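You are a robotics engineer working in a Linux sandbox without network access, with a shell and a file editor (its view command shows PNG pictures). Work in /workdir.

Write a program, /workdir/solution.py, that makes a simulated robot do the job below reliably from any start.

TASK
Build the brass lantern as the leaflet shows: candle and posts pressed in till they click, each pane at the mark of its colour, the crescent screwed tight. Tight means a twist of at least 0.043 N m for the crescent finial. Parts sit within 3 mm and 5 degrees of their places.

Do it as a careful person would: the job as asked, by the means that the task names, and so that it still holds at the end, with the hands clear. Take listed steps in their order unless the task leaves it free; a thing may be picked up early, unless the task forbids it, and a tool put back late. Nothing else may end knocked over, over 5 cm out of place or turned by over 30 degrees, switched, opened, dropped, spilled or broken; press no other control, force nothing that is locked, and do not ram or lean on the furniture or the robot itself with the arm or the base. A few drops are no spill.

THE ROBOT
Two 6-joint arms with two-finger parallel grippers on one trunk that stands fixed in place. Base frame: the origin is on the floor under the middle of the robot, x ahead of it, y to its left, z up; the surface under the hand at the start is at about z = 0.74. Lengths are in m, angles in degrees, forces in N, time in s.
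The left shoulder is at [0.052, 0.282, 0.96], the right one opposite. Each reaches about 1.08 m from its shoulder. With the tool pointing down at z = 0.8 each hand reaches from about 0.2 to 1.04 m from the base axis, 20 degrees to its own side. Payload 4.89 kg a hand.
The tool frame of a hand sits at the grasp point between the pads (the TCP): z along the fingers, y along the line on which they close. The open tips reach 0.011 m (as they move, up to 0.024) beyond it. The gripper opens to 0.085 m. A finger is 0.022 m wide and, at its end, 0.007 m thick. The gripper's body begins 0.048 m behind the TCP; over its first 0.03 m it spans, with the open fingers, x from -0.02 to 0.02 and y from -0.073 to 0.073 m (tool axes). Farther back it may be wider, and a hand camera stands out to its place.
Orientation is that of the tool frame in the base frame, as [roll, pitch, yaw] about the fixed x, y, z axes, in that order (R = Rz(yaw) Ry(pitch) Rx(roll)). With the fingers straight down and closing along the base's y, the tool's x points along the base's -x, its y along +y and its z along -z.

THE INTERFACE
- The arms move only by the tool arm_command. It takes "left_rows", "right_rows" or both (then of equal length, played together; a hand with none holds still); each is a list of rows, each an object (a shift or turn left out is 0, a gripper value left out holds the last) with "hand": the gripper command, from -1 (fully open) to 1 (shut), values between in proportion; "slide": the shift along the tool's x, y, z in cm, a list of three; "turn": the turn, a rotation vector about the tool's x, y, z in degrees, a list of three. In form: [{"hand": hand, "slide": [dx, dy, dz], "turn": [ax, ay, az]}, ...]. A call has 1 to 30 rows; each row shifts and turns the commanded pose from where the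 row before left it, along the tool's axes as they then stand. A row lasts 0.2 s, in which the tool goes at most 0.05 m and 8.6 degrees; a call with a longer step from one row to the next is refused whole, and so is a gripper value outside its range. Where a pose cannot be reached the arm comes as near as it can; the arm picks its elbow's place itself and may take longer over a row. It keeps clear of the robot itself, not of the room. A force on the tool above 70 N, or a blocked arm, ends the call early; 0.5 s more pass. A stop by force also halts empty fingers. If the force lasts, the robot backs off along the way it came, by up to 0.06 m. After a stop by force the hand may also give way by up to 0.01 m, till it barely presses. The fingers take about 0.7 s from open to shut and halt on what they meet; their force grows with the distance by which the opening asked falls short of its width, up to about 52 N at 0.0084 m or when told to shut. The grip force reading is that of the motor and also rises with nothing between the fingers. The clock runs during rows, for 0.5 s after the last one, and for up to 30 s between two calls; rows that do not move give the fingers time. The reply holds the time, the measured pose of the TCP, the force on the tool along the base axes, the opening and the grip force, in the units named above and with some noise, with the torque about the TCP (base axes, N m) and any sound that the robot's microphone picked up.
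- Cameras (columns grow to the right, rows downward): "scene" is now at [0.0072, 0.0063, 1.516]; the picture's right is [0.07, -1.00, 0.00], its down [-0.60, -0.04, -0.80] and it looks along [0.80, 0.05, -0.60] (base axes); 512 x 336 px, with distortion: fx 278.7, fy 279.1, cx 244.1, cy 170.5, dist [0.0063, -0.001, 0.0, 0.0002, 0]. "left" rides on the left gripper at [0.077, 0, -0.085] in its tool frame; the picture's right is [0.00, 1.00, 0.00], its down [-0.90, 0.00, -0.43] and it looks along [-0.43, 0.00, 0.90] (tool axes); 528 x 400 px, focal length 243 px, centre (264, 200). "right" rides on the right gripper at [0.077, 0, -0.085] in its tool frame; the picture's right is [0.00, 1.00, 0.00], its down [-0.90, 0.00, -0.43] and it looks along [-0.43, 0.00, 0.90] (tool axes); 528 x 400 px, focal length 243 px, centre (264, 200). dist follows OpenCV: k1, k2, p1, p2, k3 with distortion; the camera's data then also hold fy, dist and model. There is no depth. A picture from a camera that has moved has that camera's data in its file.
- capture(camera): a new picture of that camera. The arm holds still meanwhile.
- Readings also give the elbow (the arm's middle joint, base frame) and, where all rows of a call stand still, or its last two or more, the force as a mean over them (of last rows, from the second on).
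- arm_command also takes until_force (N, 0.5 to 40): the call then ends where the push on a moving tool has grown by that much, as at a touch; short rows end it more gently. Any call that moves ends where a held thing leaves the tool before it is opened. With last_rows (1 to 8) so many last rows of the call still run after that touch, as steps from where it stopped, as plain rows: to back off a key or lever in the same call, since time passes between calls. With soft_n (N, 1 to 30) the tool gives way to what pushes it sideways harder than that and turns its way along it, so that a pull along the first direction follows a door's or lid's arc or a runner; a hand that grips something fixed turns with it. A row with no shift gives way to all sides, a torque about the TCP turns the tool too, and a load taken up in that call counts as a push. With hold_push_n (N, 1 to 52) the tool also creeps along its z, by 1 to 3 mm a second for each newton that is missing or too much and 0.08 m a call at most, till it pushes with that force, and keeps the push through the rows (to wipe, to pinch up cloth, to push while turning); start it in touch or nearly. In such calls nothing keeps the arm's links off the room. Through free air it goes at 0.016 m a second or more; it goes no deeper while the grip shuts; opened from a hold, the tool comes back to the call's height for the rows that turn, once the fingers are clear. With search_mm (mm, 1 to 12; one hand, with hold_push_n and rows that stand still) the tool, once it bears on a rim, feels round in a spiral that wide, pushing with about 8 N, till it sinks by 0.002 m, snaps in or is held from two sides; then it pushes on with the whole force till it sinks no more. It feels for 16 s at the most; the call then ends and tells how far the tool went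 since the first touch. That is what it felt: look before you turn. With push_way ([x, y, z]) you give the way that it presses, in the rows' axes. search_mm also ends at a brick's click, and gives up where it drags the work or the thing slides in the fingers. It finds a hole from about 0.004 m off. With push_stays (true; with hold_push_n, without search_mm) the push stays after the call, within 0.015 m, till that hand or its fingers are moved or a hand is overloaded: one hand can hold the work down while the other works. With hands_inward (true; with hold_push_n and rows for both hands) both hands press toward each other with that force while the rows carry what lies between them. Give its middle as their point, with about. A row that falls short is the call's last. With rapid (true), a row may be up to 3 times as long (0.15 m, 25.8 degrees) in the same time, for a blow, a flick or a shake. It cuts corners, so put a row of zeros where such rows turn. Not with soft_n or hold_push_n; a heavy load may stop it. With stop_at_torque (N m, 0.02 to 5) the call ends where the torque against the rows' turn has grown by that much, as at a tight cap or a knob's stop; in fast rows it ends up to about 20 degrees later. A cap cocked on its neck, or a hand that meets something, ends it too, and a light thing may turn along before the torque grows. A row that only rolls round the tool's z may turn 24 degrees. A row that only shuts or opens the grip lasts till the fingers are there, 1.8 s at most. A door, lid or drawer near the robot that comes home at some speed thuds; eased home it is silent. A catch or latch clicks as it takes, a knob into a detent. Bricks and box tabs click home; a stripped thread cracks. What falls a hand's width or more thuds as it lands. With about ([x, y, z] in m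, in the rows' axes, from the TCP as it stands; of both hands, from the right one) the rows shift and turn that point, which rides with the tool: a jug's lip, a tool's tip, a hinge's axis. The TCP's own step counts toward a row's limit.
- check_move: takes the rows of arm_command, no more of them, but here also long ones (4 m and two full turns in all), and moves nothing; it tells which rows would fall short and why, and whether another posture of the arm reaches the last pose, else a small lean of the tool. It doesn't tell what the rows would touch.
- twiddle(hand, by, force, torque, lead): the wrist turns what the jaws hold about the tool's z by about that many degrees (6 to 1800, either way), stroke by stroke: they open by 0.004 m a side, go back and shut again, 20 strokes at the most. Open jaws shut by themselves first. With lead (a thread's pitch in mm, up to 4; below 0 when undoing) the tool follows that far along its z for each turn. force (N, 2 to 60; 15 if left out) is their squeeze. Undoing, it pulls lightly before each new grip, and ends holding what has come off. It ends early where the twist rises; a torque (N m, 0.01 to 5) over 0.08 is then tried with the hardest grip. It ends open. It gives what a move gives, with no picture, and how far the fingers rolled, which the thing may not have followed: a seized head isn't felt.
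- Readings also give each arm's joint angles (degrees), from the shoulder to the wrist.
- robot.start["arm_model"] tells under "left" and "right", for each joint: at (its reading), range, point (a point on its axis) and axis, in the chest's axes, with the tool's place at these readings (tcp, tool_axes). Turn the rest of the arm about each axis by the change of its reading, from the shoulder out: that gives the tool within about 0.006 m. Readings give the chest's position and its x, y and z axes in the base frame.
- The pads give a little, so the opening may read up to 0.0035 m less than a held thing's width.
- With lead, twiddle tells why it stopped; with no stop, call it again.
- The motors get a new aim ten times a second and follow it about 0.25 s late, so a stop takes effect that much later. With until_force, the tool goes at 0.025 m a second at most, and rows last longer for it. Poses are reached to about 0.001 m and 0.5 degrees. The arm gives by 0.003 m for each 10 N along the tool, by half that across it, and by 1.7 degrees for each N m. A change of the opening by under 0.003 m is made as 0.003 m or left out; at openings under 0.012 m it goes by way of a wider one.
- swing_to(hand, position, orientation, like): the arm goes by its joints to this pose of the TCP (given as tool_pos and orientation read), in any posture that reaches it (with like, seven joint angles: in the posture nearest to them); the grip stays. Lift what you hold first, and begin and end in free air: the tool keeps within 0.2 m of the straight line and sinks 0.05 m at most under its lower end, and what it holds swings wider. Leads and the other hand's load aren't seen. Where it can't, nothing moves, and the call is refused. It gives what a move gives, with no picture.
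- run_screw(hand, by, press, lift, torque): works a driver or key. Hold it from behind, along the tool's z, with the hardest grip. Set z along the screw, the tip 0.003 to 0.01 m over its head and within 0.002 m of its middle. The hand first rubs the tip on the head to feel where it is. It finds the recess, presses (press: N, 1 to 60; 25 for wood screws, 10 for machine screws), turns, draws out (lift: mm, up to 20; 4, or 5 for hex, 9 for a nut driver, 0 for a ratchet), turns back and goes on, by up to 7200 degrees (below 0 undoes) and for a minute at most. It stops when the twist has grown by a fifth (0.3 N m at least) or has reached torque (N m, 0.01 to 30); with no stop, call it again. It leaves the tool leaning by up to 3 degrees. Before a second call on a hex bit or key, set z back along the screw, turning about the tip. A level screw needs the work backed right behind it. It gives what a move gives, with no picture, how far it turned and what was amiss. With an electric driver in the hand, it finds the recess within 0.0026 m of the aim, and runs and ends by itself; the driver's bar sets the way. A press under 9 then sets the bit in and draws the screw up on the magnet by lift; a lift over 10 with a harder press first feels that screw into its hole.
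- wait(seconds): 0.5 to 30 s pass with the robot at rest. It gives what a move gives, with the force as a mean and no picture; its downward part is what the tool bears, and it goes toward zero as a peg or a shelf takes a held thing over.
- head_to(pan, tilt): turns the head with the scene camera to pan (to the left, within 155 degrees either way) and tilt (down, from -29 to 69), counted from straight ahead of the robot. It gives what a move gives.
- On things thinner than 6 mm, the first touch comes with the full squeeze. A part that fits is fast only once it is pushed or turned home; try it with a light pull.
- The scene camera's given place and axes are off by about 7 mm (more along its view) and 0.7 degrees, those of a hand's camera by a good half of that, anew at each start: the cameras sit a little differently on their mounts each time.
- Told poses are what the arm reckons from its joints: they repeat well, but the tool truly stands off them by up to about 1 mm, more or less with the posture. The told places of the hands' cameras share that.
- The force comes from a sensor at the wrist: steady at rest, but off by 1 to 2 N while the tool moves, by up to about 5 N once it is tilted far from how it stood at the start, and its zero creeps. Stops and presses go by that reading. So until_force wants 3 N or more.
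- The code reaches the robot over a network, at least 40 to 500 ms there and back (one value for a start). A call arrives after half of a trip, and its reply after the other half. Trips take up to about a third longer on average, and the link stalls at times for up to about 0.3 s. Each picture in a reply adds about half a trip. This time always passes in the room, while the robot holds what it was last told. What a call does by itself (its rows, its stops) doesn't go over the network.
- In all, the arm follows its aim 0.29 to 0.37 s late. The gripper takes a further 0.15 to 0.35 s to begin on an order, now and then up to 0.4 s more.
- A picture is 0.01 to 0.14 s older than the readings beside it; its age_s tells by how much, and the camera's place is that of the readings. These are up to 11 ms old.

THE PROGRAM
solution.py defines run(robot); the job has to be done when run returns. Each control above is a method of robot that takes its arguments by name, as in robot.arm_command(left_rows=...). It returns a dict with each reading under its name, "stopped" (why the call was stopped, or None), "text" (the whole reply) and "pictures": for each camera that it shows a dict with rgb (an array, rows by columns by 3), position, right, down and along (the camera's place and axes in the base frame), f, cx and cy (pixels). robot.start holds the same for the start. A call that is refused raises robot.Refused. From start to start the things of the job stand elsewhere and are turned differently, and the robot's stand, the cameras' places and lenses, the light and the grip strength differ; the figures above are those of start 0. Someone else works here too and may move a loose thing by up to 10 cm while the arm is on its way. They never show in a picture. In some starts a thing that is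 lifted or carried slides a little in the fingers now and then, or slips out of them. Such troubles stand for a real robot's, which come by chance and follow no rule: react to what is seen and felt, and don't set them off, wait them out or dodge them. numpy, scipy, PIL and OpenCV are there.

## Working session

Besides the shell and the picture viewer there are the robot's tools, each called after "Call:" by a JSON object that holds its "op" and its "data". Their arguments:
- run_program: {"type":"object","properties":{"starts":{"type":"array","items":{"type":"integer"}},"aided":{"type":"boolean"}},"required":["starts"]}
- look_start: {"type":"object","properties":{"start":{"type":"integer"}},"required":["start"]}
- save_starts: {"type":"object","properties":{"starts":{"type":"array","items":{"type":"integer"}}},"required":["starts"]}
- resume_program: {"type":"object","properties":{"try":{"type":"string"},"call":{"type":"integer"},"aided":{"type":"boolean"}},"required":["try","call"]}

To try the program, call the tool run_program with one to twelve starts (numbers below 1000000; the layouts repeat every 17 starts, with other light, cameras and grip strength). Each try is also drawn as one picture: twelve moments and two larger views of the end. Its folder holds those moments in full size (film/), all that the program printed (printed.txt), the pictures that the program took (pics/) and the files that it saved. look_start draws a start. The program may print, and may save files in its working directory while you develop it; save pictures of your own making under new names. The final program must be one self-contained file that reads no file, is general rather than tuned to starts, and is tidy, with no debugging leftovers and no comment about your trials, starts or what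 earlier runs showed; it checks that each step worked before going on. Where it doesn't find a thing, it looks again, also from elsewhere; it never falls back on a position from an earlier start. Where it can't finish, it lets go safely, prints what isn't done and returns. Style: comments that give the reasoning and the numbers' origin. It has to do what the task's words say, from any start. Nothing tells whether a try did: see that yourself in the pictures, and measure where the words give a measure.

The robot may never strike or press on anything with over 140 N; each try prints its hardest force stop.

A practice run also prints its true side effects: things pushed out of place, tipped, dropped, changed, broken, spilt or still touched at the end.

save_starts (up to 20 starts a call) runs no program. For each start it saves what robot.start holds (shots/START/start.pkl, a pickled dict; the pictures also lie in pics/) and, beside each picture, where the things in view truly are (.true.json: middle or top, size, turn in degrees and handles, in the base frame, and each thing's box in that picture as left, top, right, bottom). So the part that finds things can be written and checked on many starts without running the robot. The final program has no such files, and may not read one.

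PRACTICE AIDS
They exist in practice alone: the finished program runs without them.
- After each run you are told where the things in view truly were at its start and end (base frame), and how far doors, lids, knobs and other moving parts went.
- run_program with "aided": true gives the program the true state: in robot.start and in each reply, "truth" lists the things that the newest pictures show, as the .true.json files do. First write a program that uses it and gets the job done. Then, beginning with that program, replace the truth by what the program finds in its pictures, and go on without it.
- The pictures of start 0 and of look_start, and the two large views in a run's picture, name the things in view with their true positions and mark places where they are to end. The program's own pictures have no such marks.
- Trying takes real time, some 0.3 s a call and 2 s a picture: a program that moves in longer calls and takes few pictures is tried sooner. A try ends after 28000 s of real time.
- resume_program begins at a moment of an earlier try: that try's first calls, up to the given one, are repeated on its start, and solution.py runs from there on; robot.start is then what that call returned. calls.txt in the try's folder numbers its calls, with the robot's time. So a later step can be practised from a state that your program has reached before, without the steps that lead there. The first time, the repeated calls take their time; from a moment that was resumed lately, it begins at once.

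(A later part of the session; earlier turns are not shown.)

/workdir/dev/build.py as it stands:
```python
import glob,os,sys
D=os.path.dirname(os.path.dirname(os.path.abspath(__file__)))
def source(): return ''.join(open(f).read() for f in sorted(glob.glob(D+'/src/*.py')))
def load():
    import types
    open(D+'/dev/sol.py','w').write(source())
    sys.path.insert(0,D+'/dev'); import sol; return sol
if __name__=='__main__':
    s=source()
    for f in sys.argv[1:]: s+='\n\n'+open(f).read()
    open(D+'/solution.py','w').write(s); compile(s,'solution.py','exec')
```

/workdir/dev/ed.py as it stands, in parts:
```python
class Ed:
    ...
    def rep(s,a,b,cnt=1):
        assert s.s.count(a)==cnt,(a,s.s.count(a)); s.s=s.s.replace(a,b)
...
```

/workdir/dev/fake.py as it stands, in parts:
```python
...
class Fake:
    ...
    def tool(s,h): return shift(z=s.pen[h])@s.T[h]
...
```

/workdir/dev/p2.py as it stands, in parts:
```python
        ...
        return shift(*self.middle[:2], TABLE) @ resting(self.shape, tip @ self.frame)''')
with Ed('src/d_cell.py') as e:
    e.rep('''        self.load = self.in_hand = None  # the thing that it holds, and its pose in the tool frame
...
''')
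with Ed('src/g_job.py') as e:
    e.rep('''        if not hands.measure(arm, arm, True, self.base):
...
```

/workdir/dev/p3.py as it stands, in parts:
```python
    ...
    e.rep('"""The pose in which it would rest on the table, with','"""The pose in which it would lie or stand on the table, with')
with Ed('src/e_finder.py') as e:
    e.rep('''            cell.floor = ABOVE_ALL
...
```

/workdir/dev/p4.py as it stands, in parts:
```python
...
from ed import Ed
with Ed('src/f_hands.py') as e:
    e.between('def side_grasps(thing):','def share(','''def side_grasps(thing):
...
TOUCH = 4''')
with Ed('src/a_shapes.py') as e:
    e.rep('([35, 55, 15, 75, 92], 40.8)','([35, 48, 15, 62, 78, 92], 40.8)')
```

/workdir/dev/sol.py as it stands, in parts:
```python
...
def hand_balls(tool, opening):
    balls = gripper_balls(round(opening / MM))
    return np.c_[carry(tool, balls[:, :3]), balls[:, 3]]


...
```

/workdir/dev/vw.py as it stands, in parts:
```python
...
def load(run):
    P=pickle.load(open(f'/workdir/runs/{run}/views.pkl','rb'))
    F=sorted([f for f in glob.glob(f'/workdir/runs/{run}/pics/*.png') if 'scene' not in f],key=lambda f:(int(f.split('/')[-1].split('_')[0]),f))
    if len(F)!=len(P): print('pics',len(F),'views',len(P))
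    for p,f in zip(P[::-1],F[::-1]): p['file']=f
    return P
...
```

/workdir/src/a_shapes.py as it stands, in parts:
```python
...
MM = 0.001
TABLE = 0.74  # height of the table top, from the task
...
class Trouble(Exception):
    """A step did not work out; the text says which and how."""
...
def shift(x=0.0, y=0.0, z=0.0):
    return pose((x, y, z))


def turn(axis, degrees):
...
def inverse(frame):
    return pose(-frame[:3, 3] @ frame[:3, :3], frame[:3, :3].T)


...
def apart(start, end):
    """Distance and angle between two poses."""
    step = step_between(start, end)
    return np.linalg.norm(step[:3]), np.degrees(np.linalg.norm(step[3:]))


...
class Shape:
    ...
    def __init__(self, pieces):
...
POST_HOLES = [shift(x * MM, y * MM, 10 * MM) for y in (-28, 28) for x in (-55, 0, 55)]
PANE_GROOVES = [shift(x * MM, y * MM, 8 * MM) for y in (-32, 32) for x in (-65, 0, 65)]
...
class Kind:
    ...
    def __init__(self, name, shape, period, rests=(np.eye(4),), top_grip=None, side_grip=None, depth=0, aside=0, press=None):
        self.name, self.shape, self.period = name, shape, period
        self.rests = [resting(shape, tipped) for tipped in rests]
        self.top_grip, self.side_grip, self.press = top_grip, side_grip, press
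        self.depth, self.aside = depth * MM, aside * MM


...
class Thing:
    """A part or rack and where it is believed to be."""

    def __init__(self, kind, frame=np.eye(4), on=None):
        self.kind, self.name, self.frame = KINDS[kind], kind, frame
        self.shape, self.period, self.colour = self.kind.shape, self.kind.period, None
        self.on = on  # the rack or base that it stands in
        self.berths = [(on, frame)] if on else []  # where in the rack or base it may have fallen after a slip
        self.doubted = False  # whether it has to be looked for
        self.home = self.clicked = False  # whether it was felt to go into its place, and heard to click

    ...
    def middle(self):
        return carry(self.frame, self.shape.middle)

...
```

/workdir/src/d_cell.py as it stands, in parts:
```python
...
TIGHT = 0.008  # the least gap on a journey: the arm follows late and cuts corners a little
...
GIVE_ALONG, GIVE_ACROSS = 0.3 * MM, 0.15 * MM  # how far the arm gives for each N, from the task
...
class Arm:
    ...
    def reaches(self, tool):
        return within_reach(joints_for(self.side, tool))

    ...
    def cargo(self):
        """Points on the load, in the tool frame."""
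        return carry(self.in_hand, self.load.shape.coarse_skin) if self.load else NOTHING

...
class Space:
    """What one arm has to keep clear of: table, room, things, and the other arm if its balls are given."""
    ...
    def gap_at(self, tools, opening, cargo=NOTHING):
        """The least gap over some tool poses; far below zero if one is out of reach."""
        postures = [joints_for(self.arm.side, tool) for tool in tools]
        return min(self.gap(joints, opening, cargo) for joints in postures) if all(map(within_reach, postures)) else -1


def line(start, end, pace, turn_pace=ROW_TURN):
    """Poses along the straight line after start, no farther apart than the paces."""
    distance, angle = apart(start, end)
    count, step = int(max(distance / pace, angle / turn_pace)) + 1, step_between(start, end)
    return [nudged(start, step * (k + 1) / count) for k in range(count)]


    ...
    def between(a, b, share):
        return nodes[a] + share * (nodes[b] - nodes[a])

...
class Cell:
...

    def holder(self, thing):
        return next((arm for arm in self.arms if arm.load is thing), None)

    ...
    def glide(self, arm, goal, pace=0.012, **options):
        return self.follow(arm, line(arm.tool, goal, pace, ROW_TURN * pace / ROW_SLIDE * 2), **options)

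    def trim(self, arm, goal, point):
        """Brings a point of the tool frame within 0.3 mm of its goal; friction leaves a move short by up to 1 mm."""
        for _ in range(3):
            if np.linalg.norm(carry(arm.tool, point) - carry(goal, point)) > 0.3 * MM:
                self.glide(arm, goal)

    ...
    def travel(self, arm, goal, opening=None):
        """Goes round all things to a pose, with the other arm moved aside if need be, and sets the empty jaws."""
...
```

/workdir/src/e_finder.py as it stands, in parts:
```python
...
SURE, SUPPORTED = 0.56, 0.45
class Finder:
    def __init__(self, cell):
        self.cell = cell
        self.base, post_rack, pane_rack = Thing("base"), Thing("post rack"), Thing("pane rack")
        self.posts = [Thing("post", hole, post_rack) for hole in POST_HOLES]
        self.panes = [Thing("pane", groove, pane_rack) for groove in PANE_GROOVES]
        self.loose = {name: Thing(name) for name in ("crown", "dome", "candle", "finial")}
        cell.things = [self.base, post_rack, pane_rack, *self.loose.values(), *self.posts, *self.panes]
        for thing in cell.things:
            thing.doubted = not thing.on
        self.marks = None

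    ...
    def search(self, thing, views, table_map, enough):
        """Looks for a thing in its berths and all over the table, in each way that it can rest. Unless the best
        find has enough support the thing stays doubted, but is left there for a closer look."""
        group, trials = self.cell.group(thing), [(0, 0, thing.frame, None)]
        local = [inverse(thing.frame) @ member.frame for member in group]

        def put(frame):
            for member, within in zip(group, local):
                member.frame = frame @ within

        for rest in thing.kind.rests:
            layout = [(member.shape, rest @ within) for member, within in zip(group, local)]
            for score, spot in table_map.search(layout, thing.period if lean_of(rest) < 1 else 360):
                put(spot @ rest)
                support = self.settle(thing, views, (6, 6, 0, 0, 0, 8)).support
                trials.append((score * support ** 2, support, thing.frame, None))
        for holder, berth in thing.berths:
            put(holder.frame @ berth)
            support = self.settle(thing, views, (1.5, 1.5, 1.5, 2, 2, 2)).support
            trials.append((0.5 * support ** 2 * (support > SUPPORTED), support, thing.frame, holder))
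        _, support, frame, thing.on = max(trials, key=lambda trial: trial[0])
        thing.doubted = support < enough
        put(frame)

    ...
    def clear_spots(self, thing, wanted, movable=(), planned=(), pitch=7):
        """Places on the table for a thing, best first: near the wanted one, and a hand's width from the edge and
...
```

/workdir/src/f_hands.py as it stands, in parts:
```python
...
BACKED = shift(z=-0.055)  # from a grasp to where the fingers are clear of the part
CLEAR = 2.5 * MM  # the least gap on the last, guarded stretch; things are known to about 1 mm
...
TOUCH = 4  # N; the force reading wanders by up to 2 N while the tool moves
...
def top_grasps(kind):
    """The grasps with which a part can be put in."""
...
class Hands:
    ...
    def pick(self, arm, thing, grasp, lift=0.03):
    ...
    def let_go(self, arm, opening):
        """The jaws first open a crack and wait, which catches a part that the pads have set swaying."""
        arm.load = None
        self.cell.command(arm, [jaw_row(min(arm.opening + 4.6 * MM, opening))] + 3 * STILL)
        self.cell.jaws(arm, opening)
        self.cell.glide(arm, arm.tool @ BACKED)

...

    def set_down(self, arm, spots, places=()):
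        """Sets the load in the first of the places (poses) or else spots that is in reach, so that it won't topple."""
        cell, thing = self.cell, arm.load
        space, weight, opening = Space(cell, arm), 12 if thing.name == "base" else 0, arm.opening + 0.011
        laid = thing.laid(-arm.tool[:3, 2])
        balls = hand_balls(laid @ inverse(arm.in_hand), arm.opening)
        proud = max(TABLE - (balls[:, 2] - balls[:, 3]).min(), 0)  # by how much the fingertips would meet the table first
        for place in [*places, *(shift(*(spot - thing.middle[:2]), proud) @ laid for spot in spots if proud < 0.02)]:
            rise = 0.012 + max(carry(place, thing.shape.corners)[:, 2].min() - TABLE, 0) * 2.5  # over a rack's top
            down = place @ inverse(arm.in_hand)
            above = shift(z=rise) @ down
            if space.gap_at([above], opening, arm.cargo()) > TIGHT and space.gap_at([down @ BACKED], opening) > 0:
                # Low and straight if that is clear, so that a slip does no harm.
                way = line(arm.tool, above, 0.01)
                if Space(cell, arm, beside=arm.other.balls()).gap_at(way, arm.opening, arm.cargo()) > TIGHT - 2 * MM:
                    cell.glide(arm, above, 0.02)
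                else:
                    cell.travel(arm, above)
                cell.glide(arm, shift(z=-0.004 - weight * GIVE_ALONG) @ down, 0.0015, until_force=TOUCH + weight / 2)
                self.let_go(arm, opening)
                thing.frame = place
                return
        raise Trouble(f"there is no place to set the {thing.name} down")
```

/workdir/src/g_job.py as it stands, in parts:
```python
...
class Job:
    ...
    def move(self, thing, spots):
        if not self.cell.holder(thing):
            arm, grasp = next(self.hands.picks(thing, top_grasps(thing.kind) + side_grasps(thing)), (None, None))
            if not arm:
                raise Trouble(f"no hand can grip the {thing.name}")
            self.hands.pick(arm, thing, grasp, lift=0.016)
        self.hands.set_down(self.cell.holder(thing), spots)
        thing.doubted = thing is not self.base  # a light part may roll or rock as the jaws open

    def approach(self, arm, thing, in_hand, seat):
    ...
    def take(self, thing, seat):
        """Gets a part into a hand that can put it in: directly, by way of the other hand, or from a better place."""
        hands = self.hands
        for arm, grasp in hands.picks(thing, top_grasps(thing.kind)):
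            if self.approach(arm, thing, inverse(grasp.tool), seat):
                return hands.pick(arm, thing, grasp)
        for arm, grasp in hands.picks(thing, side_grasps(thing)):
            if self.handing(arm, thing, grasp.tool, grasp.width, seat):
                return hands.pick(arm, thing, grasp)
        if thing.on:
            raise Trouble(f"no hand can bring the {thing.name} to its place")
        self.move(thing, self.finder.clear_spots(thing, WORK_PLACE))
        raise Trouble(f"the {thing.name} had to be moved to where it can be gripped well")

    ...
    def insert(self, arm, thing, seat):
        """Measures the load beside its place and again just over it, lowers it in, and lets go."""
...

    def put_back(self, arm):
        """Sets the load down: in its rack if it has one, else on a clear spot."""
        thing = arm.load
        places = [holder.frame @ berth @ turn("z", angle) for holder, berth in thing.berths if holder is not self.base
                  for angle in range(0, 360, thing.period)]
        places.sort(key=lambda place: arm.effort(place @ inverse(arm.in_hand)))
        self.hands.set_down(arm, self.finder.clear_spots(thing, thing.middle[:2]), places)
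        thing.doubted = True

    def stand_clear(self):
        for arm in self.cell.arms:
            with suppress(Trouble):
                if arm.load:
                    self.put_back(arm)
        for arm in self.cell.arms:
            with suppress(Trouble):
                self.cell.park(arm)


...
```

View /workdir/view/a.png

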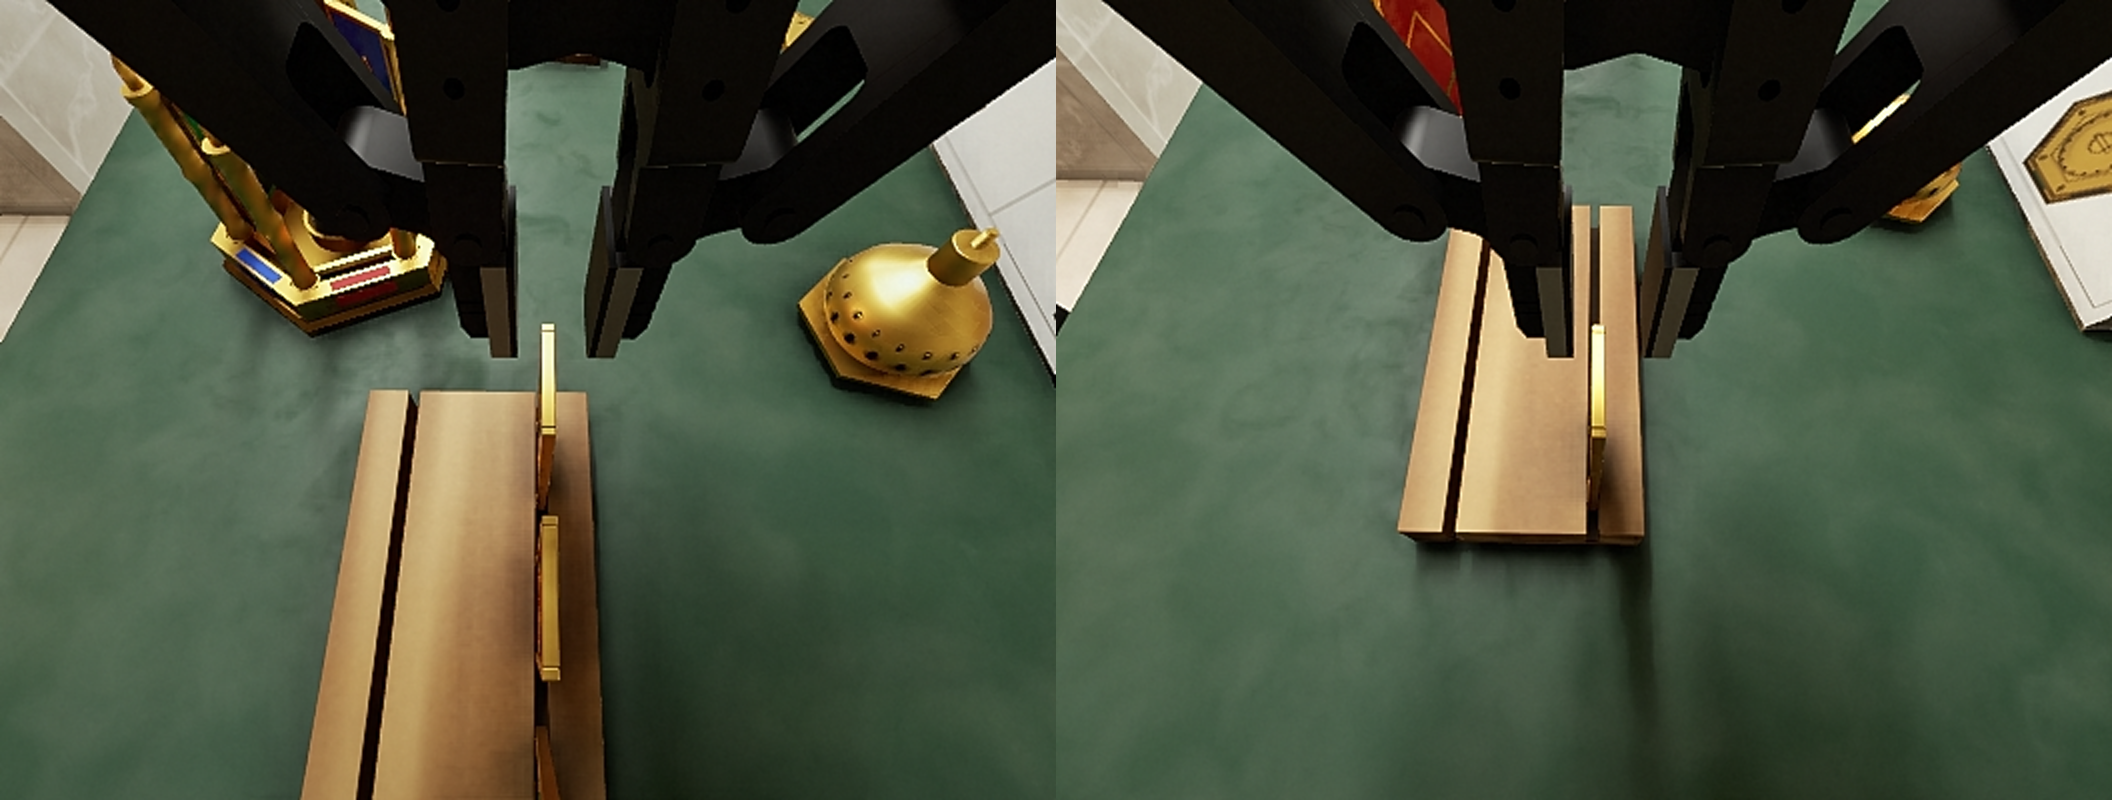

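```bash
cd /workdir/dev && cat ed.py && export OMP_NUM_THREADS=1 OPENBLAS_NUM_THREADS=1 && cd .. && python - <<'EOF'
import sys; sys.path.insert(0,'dev')
from ed import Ed
with Ed('src/a_shapes.py') as e:
    e.rep('''    def __init__(self, kind, frame=np.eye(4), on=None):''','''    def __init__(self, kind, frame=np.eye(4), on=None, berths=()):''')
    e.rep('''        self.berths = [(on, frame)] if on else []  # where in the rack or base it may have fallen after a slip
''','''        self.berths = [(on, berth) for berth in berths]  # where in a rack or the base it can stand
''')
with Ed('src/d_cell.py') as e:
    e.rep('''    def holder(self, thing):''','''    def vacant(self, thing):
        """Those of a part's berths in which no other stands, each as (rack or base, pose)."""
        taken = [other.frame for other in self.things if other.on and other.kind is thing.kind and other is not thing]
        return [(stand, stand.frame @ berth) for stand, berth in thing.berths
                if all(apart(frame, stand.frame @ berth)[0] > 0.015 for frame in taken)]

    def holder(self, thing):''')
with Ed('src/e_finder.py') as e:
    e.rep('''Thing("post", hole, post_rack)''','''Thing("post", hole, post_rack, POST_HOLES)''')
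    e.rep('''Thing("pane", groove, pane_rack)''','''Thing("pane", groove, pane_rack, PANE_GROOVES)''')
    e.rep('''        for holder, berth in thing.berths:
            put(holder.frame @ berth)
''','''        for stand, berth in self.cell.vacant(thing):
            put(berth)
''')
    e.rep('''(support > SUPPORTED), support, thing.frame, holder))''','''(support > SUPPORTED), support, thing.frame, stand))''')
with Ed('src/f_hands.py') as e:
    e.between('''    def set_down(self''','''        raise Trouble(f"there is no place to set''','''    def rack_places(self, arm):
        """The load's two handiest places in its rack from which it can be taken again from above, each with
        a feel to both sides, as a berth has less than 1 mm to spare."""
        thing, places = arm.load, []

        def effort(place):
            return arm.effort(place @ inverse(arm.in_hand))

        for stand, berth in self.cell.vacant(thing):
            tools = [berth @ grasp.tool @ BACKED for grasp in top_grasps(thing.kind)]
            if stand is not self.finder.base and any(either.reaches(tool) for either in self.cell.arms for tool in tools):
                places.append((stand, min((berth @ turn("z", angle) for angle in range(0, 360, thing.period)), key=effort)))
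        places.sort(key=lambda place: effort(place[1]))
        return [(stand, place @ shift(y=feel * MM)) for stand, place in places[:2] for feel in (0, 1, -1)]

    def set_down(self, arm, spots):
        """Sets the load in its rack if it has one, else on the first of the spots that is in reach, so that it won't topple."""
        cell, thing = self.cell, arm.load
        space, weight, opening = Space(cell, arm), 12 if thing.name == "base" else 0, arm.opening + 0.011
        laid = thing.laid(-arm.tool[:3, 2])
        balls = hand_balls(laid @ inverse(arm.in_hand), arm.opening)
        proud = max(TABLE - (balls[:, 2] - balls[:, 3]).min(), 0)  # by how much the fingertips would meet the table first
        places = [(None, shift(*(spot - thing.middle[:2]), proud) @ laid) for spot in spots if proud < 0.02]
        for rack, place in self.rack_places(arm) + places:
            down = place @ inverse(arm.in_hand)
            above = shift(z=0.032 if rack else 0.012 + 2.5 * proud) @ down
            if space.gap_at([above], opening, arm.cargo()) > TIGHT and space.gap_at([down, down @ BACKED], opening) > -proud - CLEAR:
                # Low and straight if that is clear, so that a slip does no harm.
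                way = line(arm.tool, above, 0.01)
                if Space(cell, arm, beside=arm.other.balls()).gap_at(way, arm.opening, arm.cargo()) > TIGHT - 2 * MM:
                    cell.glide(arm, above, 0.02)
                else:
                    cell.travel(arm, above)
                cell.trim(arm, above, arm.in_hand[:3, 3])
                cell.glide(arm, shift(z=-0.004 - weight * GIVE_ALONG) @ down, 0.0015, until_force=TOUCH + weight / 2)
                if rack and arm.tool[2, 3] > down[2, 3] + 0.008:  # it stands on the rack's top
                    cell.glide(arm, above, 0.005)
                    continue
                self.let_go(arm, opening)
                thing.on, thing.frame, thing.doubted = rack, place, not weight  # a light part may rock or roll as the jaws open
                return
''')
with Ed('src/g_job.py') as e:
    e.rep('''            self.hands.pick(arm, thing, grasp, lift=0.016)
        self.hands.set_down(self.cell.holder(thing), spots)
        thing.doubted = thing is not self.base  # a light part may roll or rock as the jaws open
''','''            self.hands.pick(arm, thing, grasp, lift=0.03 if thing.on else 0.016)
        self.hands.set_down(self.cell.holder(thing), spots)
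''')
    e.rep('''        if thing.on:
            raise Trouble(f"no hand can bring the {thing.name} to its place")
''','')
    e.between('''    def put_back(self''','''    def stand_clear''','''    def put_back(self, arm):
        self.hands.set_down(arm, self.finder.clear_spots(arm.load, arm.load.middle[:2]))

''')
EOF
sed -n '/def rack_places/,$p' src/f_hands.py; tail -25 src/g_job.py
```

```text
class Ed:
    def __init__(s,p): s.p='/workdir/'+p; s.s=open(s.p).read()
    def __enter__(s): return s
    def __exit__(s,t,*a):
        if t is None: open(s.p,'w').write(s.s)
    def rep(s,a,b,cnt=1):
        assert s.s.count(a)==cnt,(a,s.s.count(a)); s.s=s.s.replace(a,b)
    def between(s,a,b,new):
        i=s.s.index(a); j=s.s.index(b,i) if b else len(s.s); s.s=s.s[:i]+new+s.s[j:]
    def rack_places(self, arm):
        """The load's two handiest places in its rack from which it can be taken again from above, each with
        a feel to both sides, as a berth has less than 1 mm to spare."""
        thing, places = arm.load, []

        def effort(place):
            return arm.effort(place @ inverse(arm.in_hand))

        for stand, berth in self.cell.vacant(thing):
            tools = [berth @ grasp.tool @ BACKED for grasp in top_grasps(thing.kind)]
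            if stand is not self.finder.base and any(either.reaches(tool) for either in self.cell.arms for tool in tools):
                places.append((stand, min((berth @ turn("z", angle) for angle in range(0, 360, thing.period)), key=effort)))
        places.sort(key=lambda place: effort(place[1]))
        return [(stand, place @ shift(y=feel * MM)) for stand, place in places[:2] for feel in (0, 1, -1)]

    def set_down(self, arm, spots):
        """Sets the load in its rack if it has one, else on the first of the spots that is in reach, so that it won't topple."""
        cell, thing = self.cell, arm.load
        space, weight, opening = Space(cell, arm), 12 if thing.name == "base" else 0, arm.opening + 0.011
        laid = thing.laid(-arm.tool[:3, 2])
        balls = hand_balls(laid @ inverse(arm.in_hand), arm.opening)
        proud = max(TABLE - (balls[:, 2] - balls[:, 3]).min(), 0)  # by how much the fingertips would meet the table first
        places = [(None, shift(*(spot - thing.middle[:2]), proud) @ laid) for spot in spots if proud < 0.02]
        for rack, place in self.rack_places(arm) + places:
            down = place @ inverse(arm.in_hand)
            above = shift(z=0.032 if rack else 0.012 + 2.5 * proud) @ down
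            if space.gap_at([above], opening, arm.cargo()) > TIGHT and space.gap_at([down, down @ BACKED], opening) > -proud - CLEAR:
                # Low and straight if that is clear, so that a slip does no harm.
                way = line(arm.tool, above, 0.01)
                if Space(cell, arm, beside=arm.other.balls()).gap_at(way, arm.opening, arm.cargo()) > TIGHT - 2 * MM:
                    cell.glide(arm, above, 0.02)
                else:
                    cell.travel(arm, above)
                cell.trim(arm, above, arm.in_hand[:3, 3])
                cell.glide(arm, shift(z=-0.004 - weight * GIVE_ALONG) @ down, 0.0015, until_force=TOUCH + weight / 2)
                if rack and arm.tool[2, 3] > down[2, 3] + 0.008:  # it stands on the rack's top
                    cell.glide(arm, above, 0.005)
                    continue
                self.let_go(arm, opening)
                thing.on, thing.frame, thing.doubted = rack, place, not weight  # a light part may rock or roll as the jaws open
                return
        raise Trouble(f"there is no place to set the {thing.name} down")
            self.cell.command(arm, [{"turn": [0, 0, 1]}] + STILL)
            if arm.torque[2] - slack > 0.12:
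                return True
        return False

    def put_back(self, arm):
        self.hands.set_down(arm, self.finder.clear_spots(arm.load, arm.load.middle[:2]))

    def stand_clear(self):
        for arm in self.cell.arms:
            with suppress(Trouble):
                if arm.load:
                    self.put_back(arm)
        for arm in self.cell.arms:
            with suppress(Trouble):
                self.cell.park(arm)


def run(robot):
    job = Job(robot)
    try:
        job.build()
    except (Trouble, robot.Refused) as trouble:
        print(f"Giving up: {trouble}. Not done: {', '.join(job.to_do)}.")
    job.stand_clear()
```

```bash
cd /workdir/dev && export OMP_NUM_THREADS=1 OPENBLAS_NUM_THREADS=1 && sed -i 's/opening) > -proud - CLEAR:/opening) > -CLEAR:/' ../src/f_hands.py && (python plan.py 2 > /tmp/p2.txt 2>&1 & sleep 3; python plan.py 103 > /tmp/p100.txt 2>&1; wait); cat /tmp/p2.txt /tmp/p100.txt
```

```text
== layout 2 [('base', [0.84, -0.03]), ('post rack', [0.88, 0.32]), ('pane rack', [0.93, -0.26]), ('crown', [1.02, 0.14]), ('dome', [1.0, -0.04]), ('candle', [0.85, 0.19]), ('finial', [0.68, -0.11])]
  hand over candle
!! released in the air pane (np.float64(-0.004299995186645178), False)
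Trying again: the pane had to be moved to where it can be gripped well.
!! released in the air pane (np.float64(-0.004299996464728039), False)
Trying again: the pane had to be moved to where it can be gripped well.
!! released in the air pane (np.float64(-0.004299997745477879), False)
Trying again: the pane had to be moved to where it can be gripped well.
  hand over finial
clock 1124 calls 452 pics 0 unseated: [] base [0.702 0.077]
cpu 100
== layout 103 [('base', [0.84, -0.01]), ('post rack', [0.82, 0.28]), ('pane rack', [0.8, -0.27]), ('crown', [1.02, 0.21]), ('dome', [0.99, -0.26]), ('candle', [0.78, 0.1]), ('finial', [1.01, 0.02])]
  hand over candle
  hand over finial
clock 1012 calls 412 pics 0 unseated: [] base [ 0.681 -0.028]
cpu 97
```

```bash
cd /workdir && export OMP_NUM_THREADS=1 OPENBLAS_NUM_THREADS=1 && python dev/build.py dev/rec.py && cp -r src dev/src_v3 && cd dev && (nohup python plan.py $(seq 104 128) > /tmp/plan_a.txt 2>&1 &) ; sleep 5
```

```text
(no output)
```

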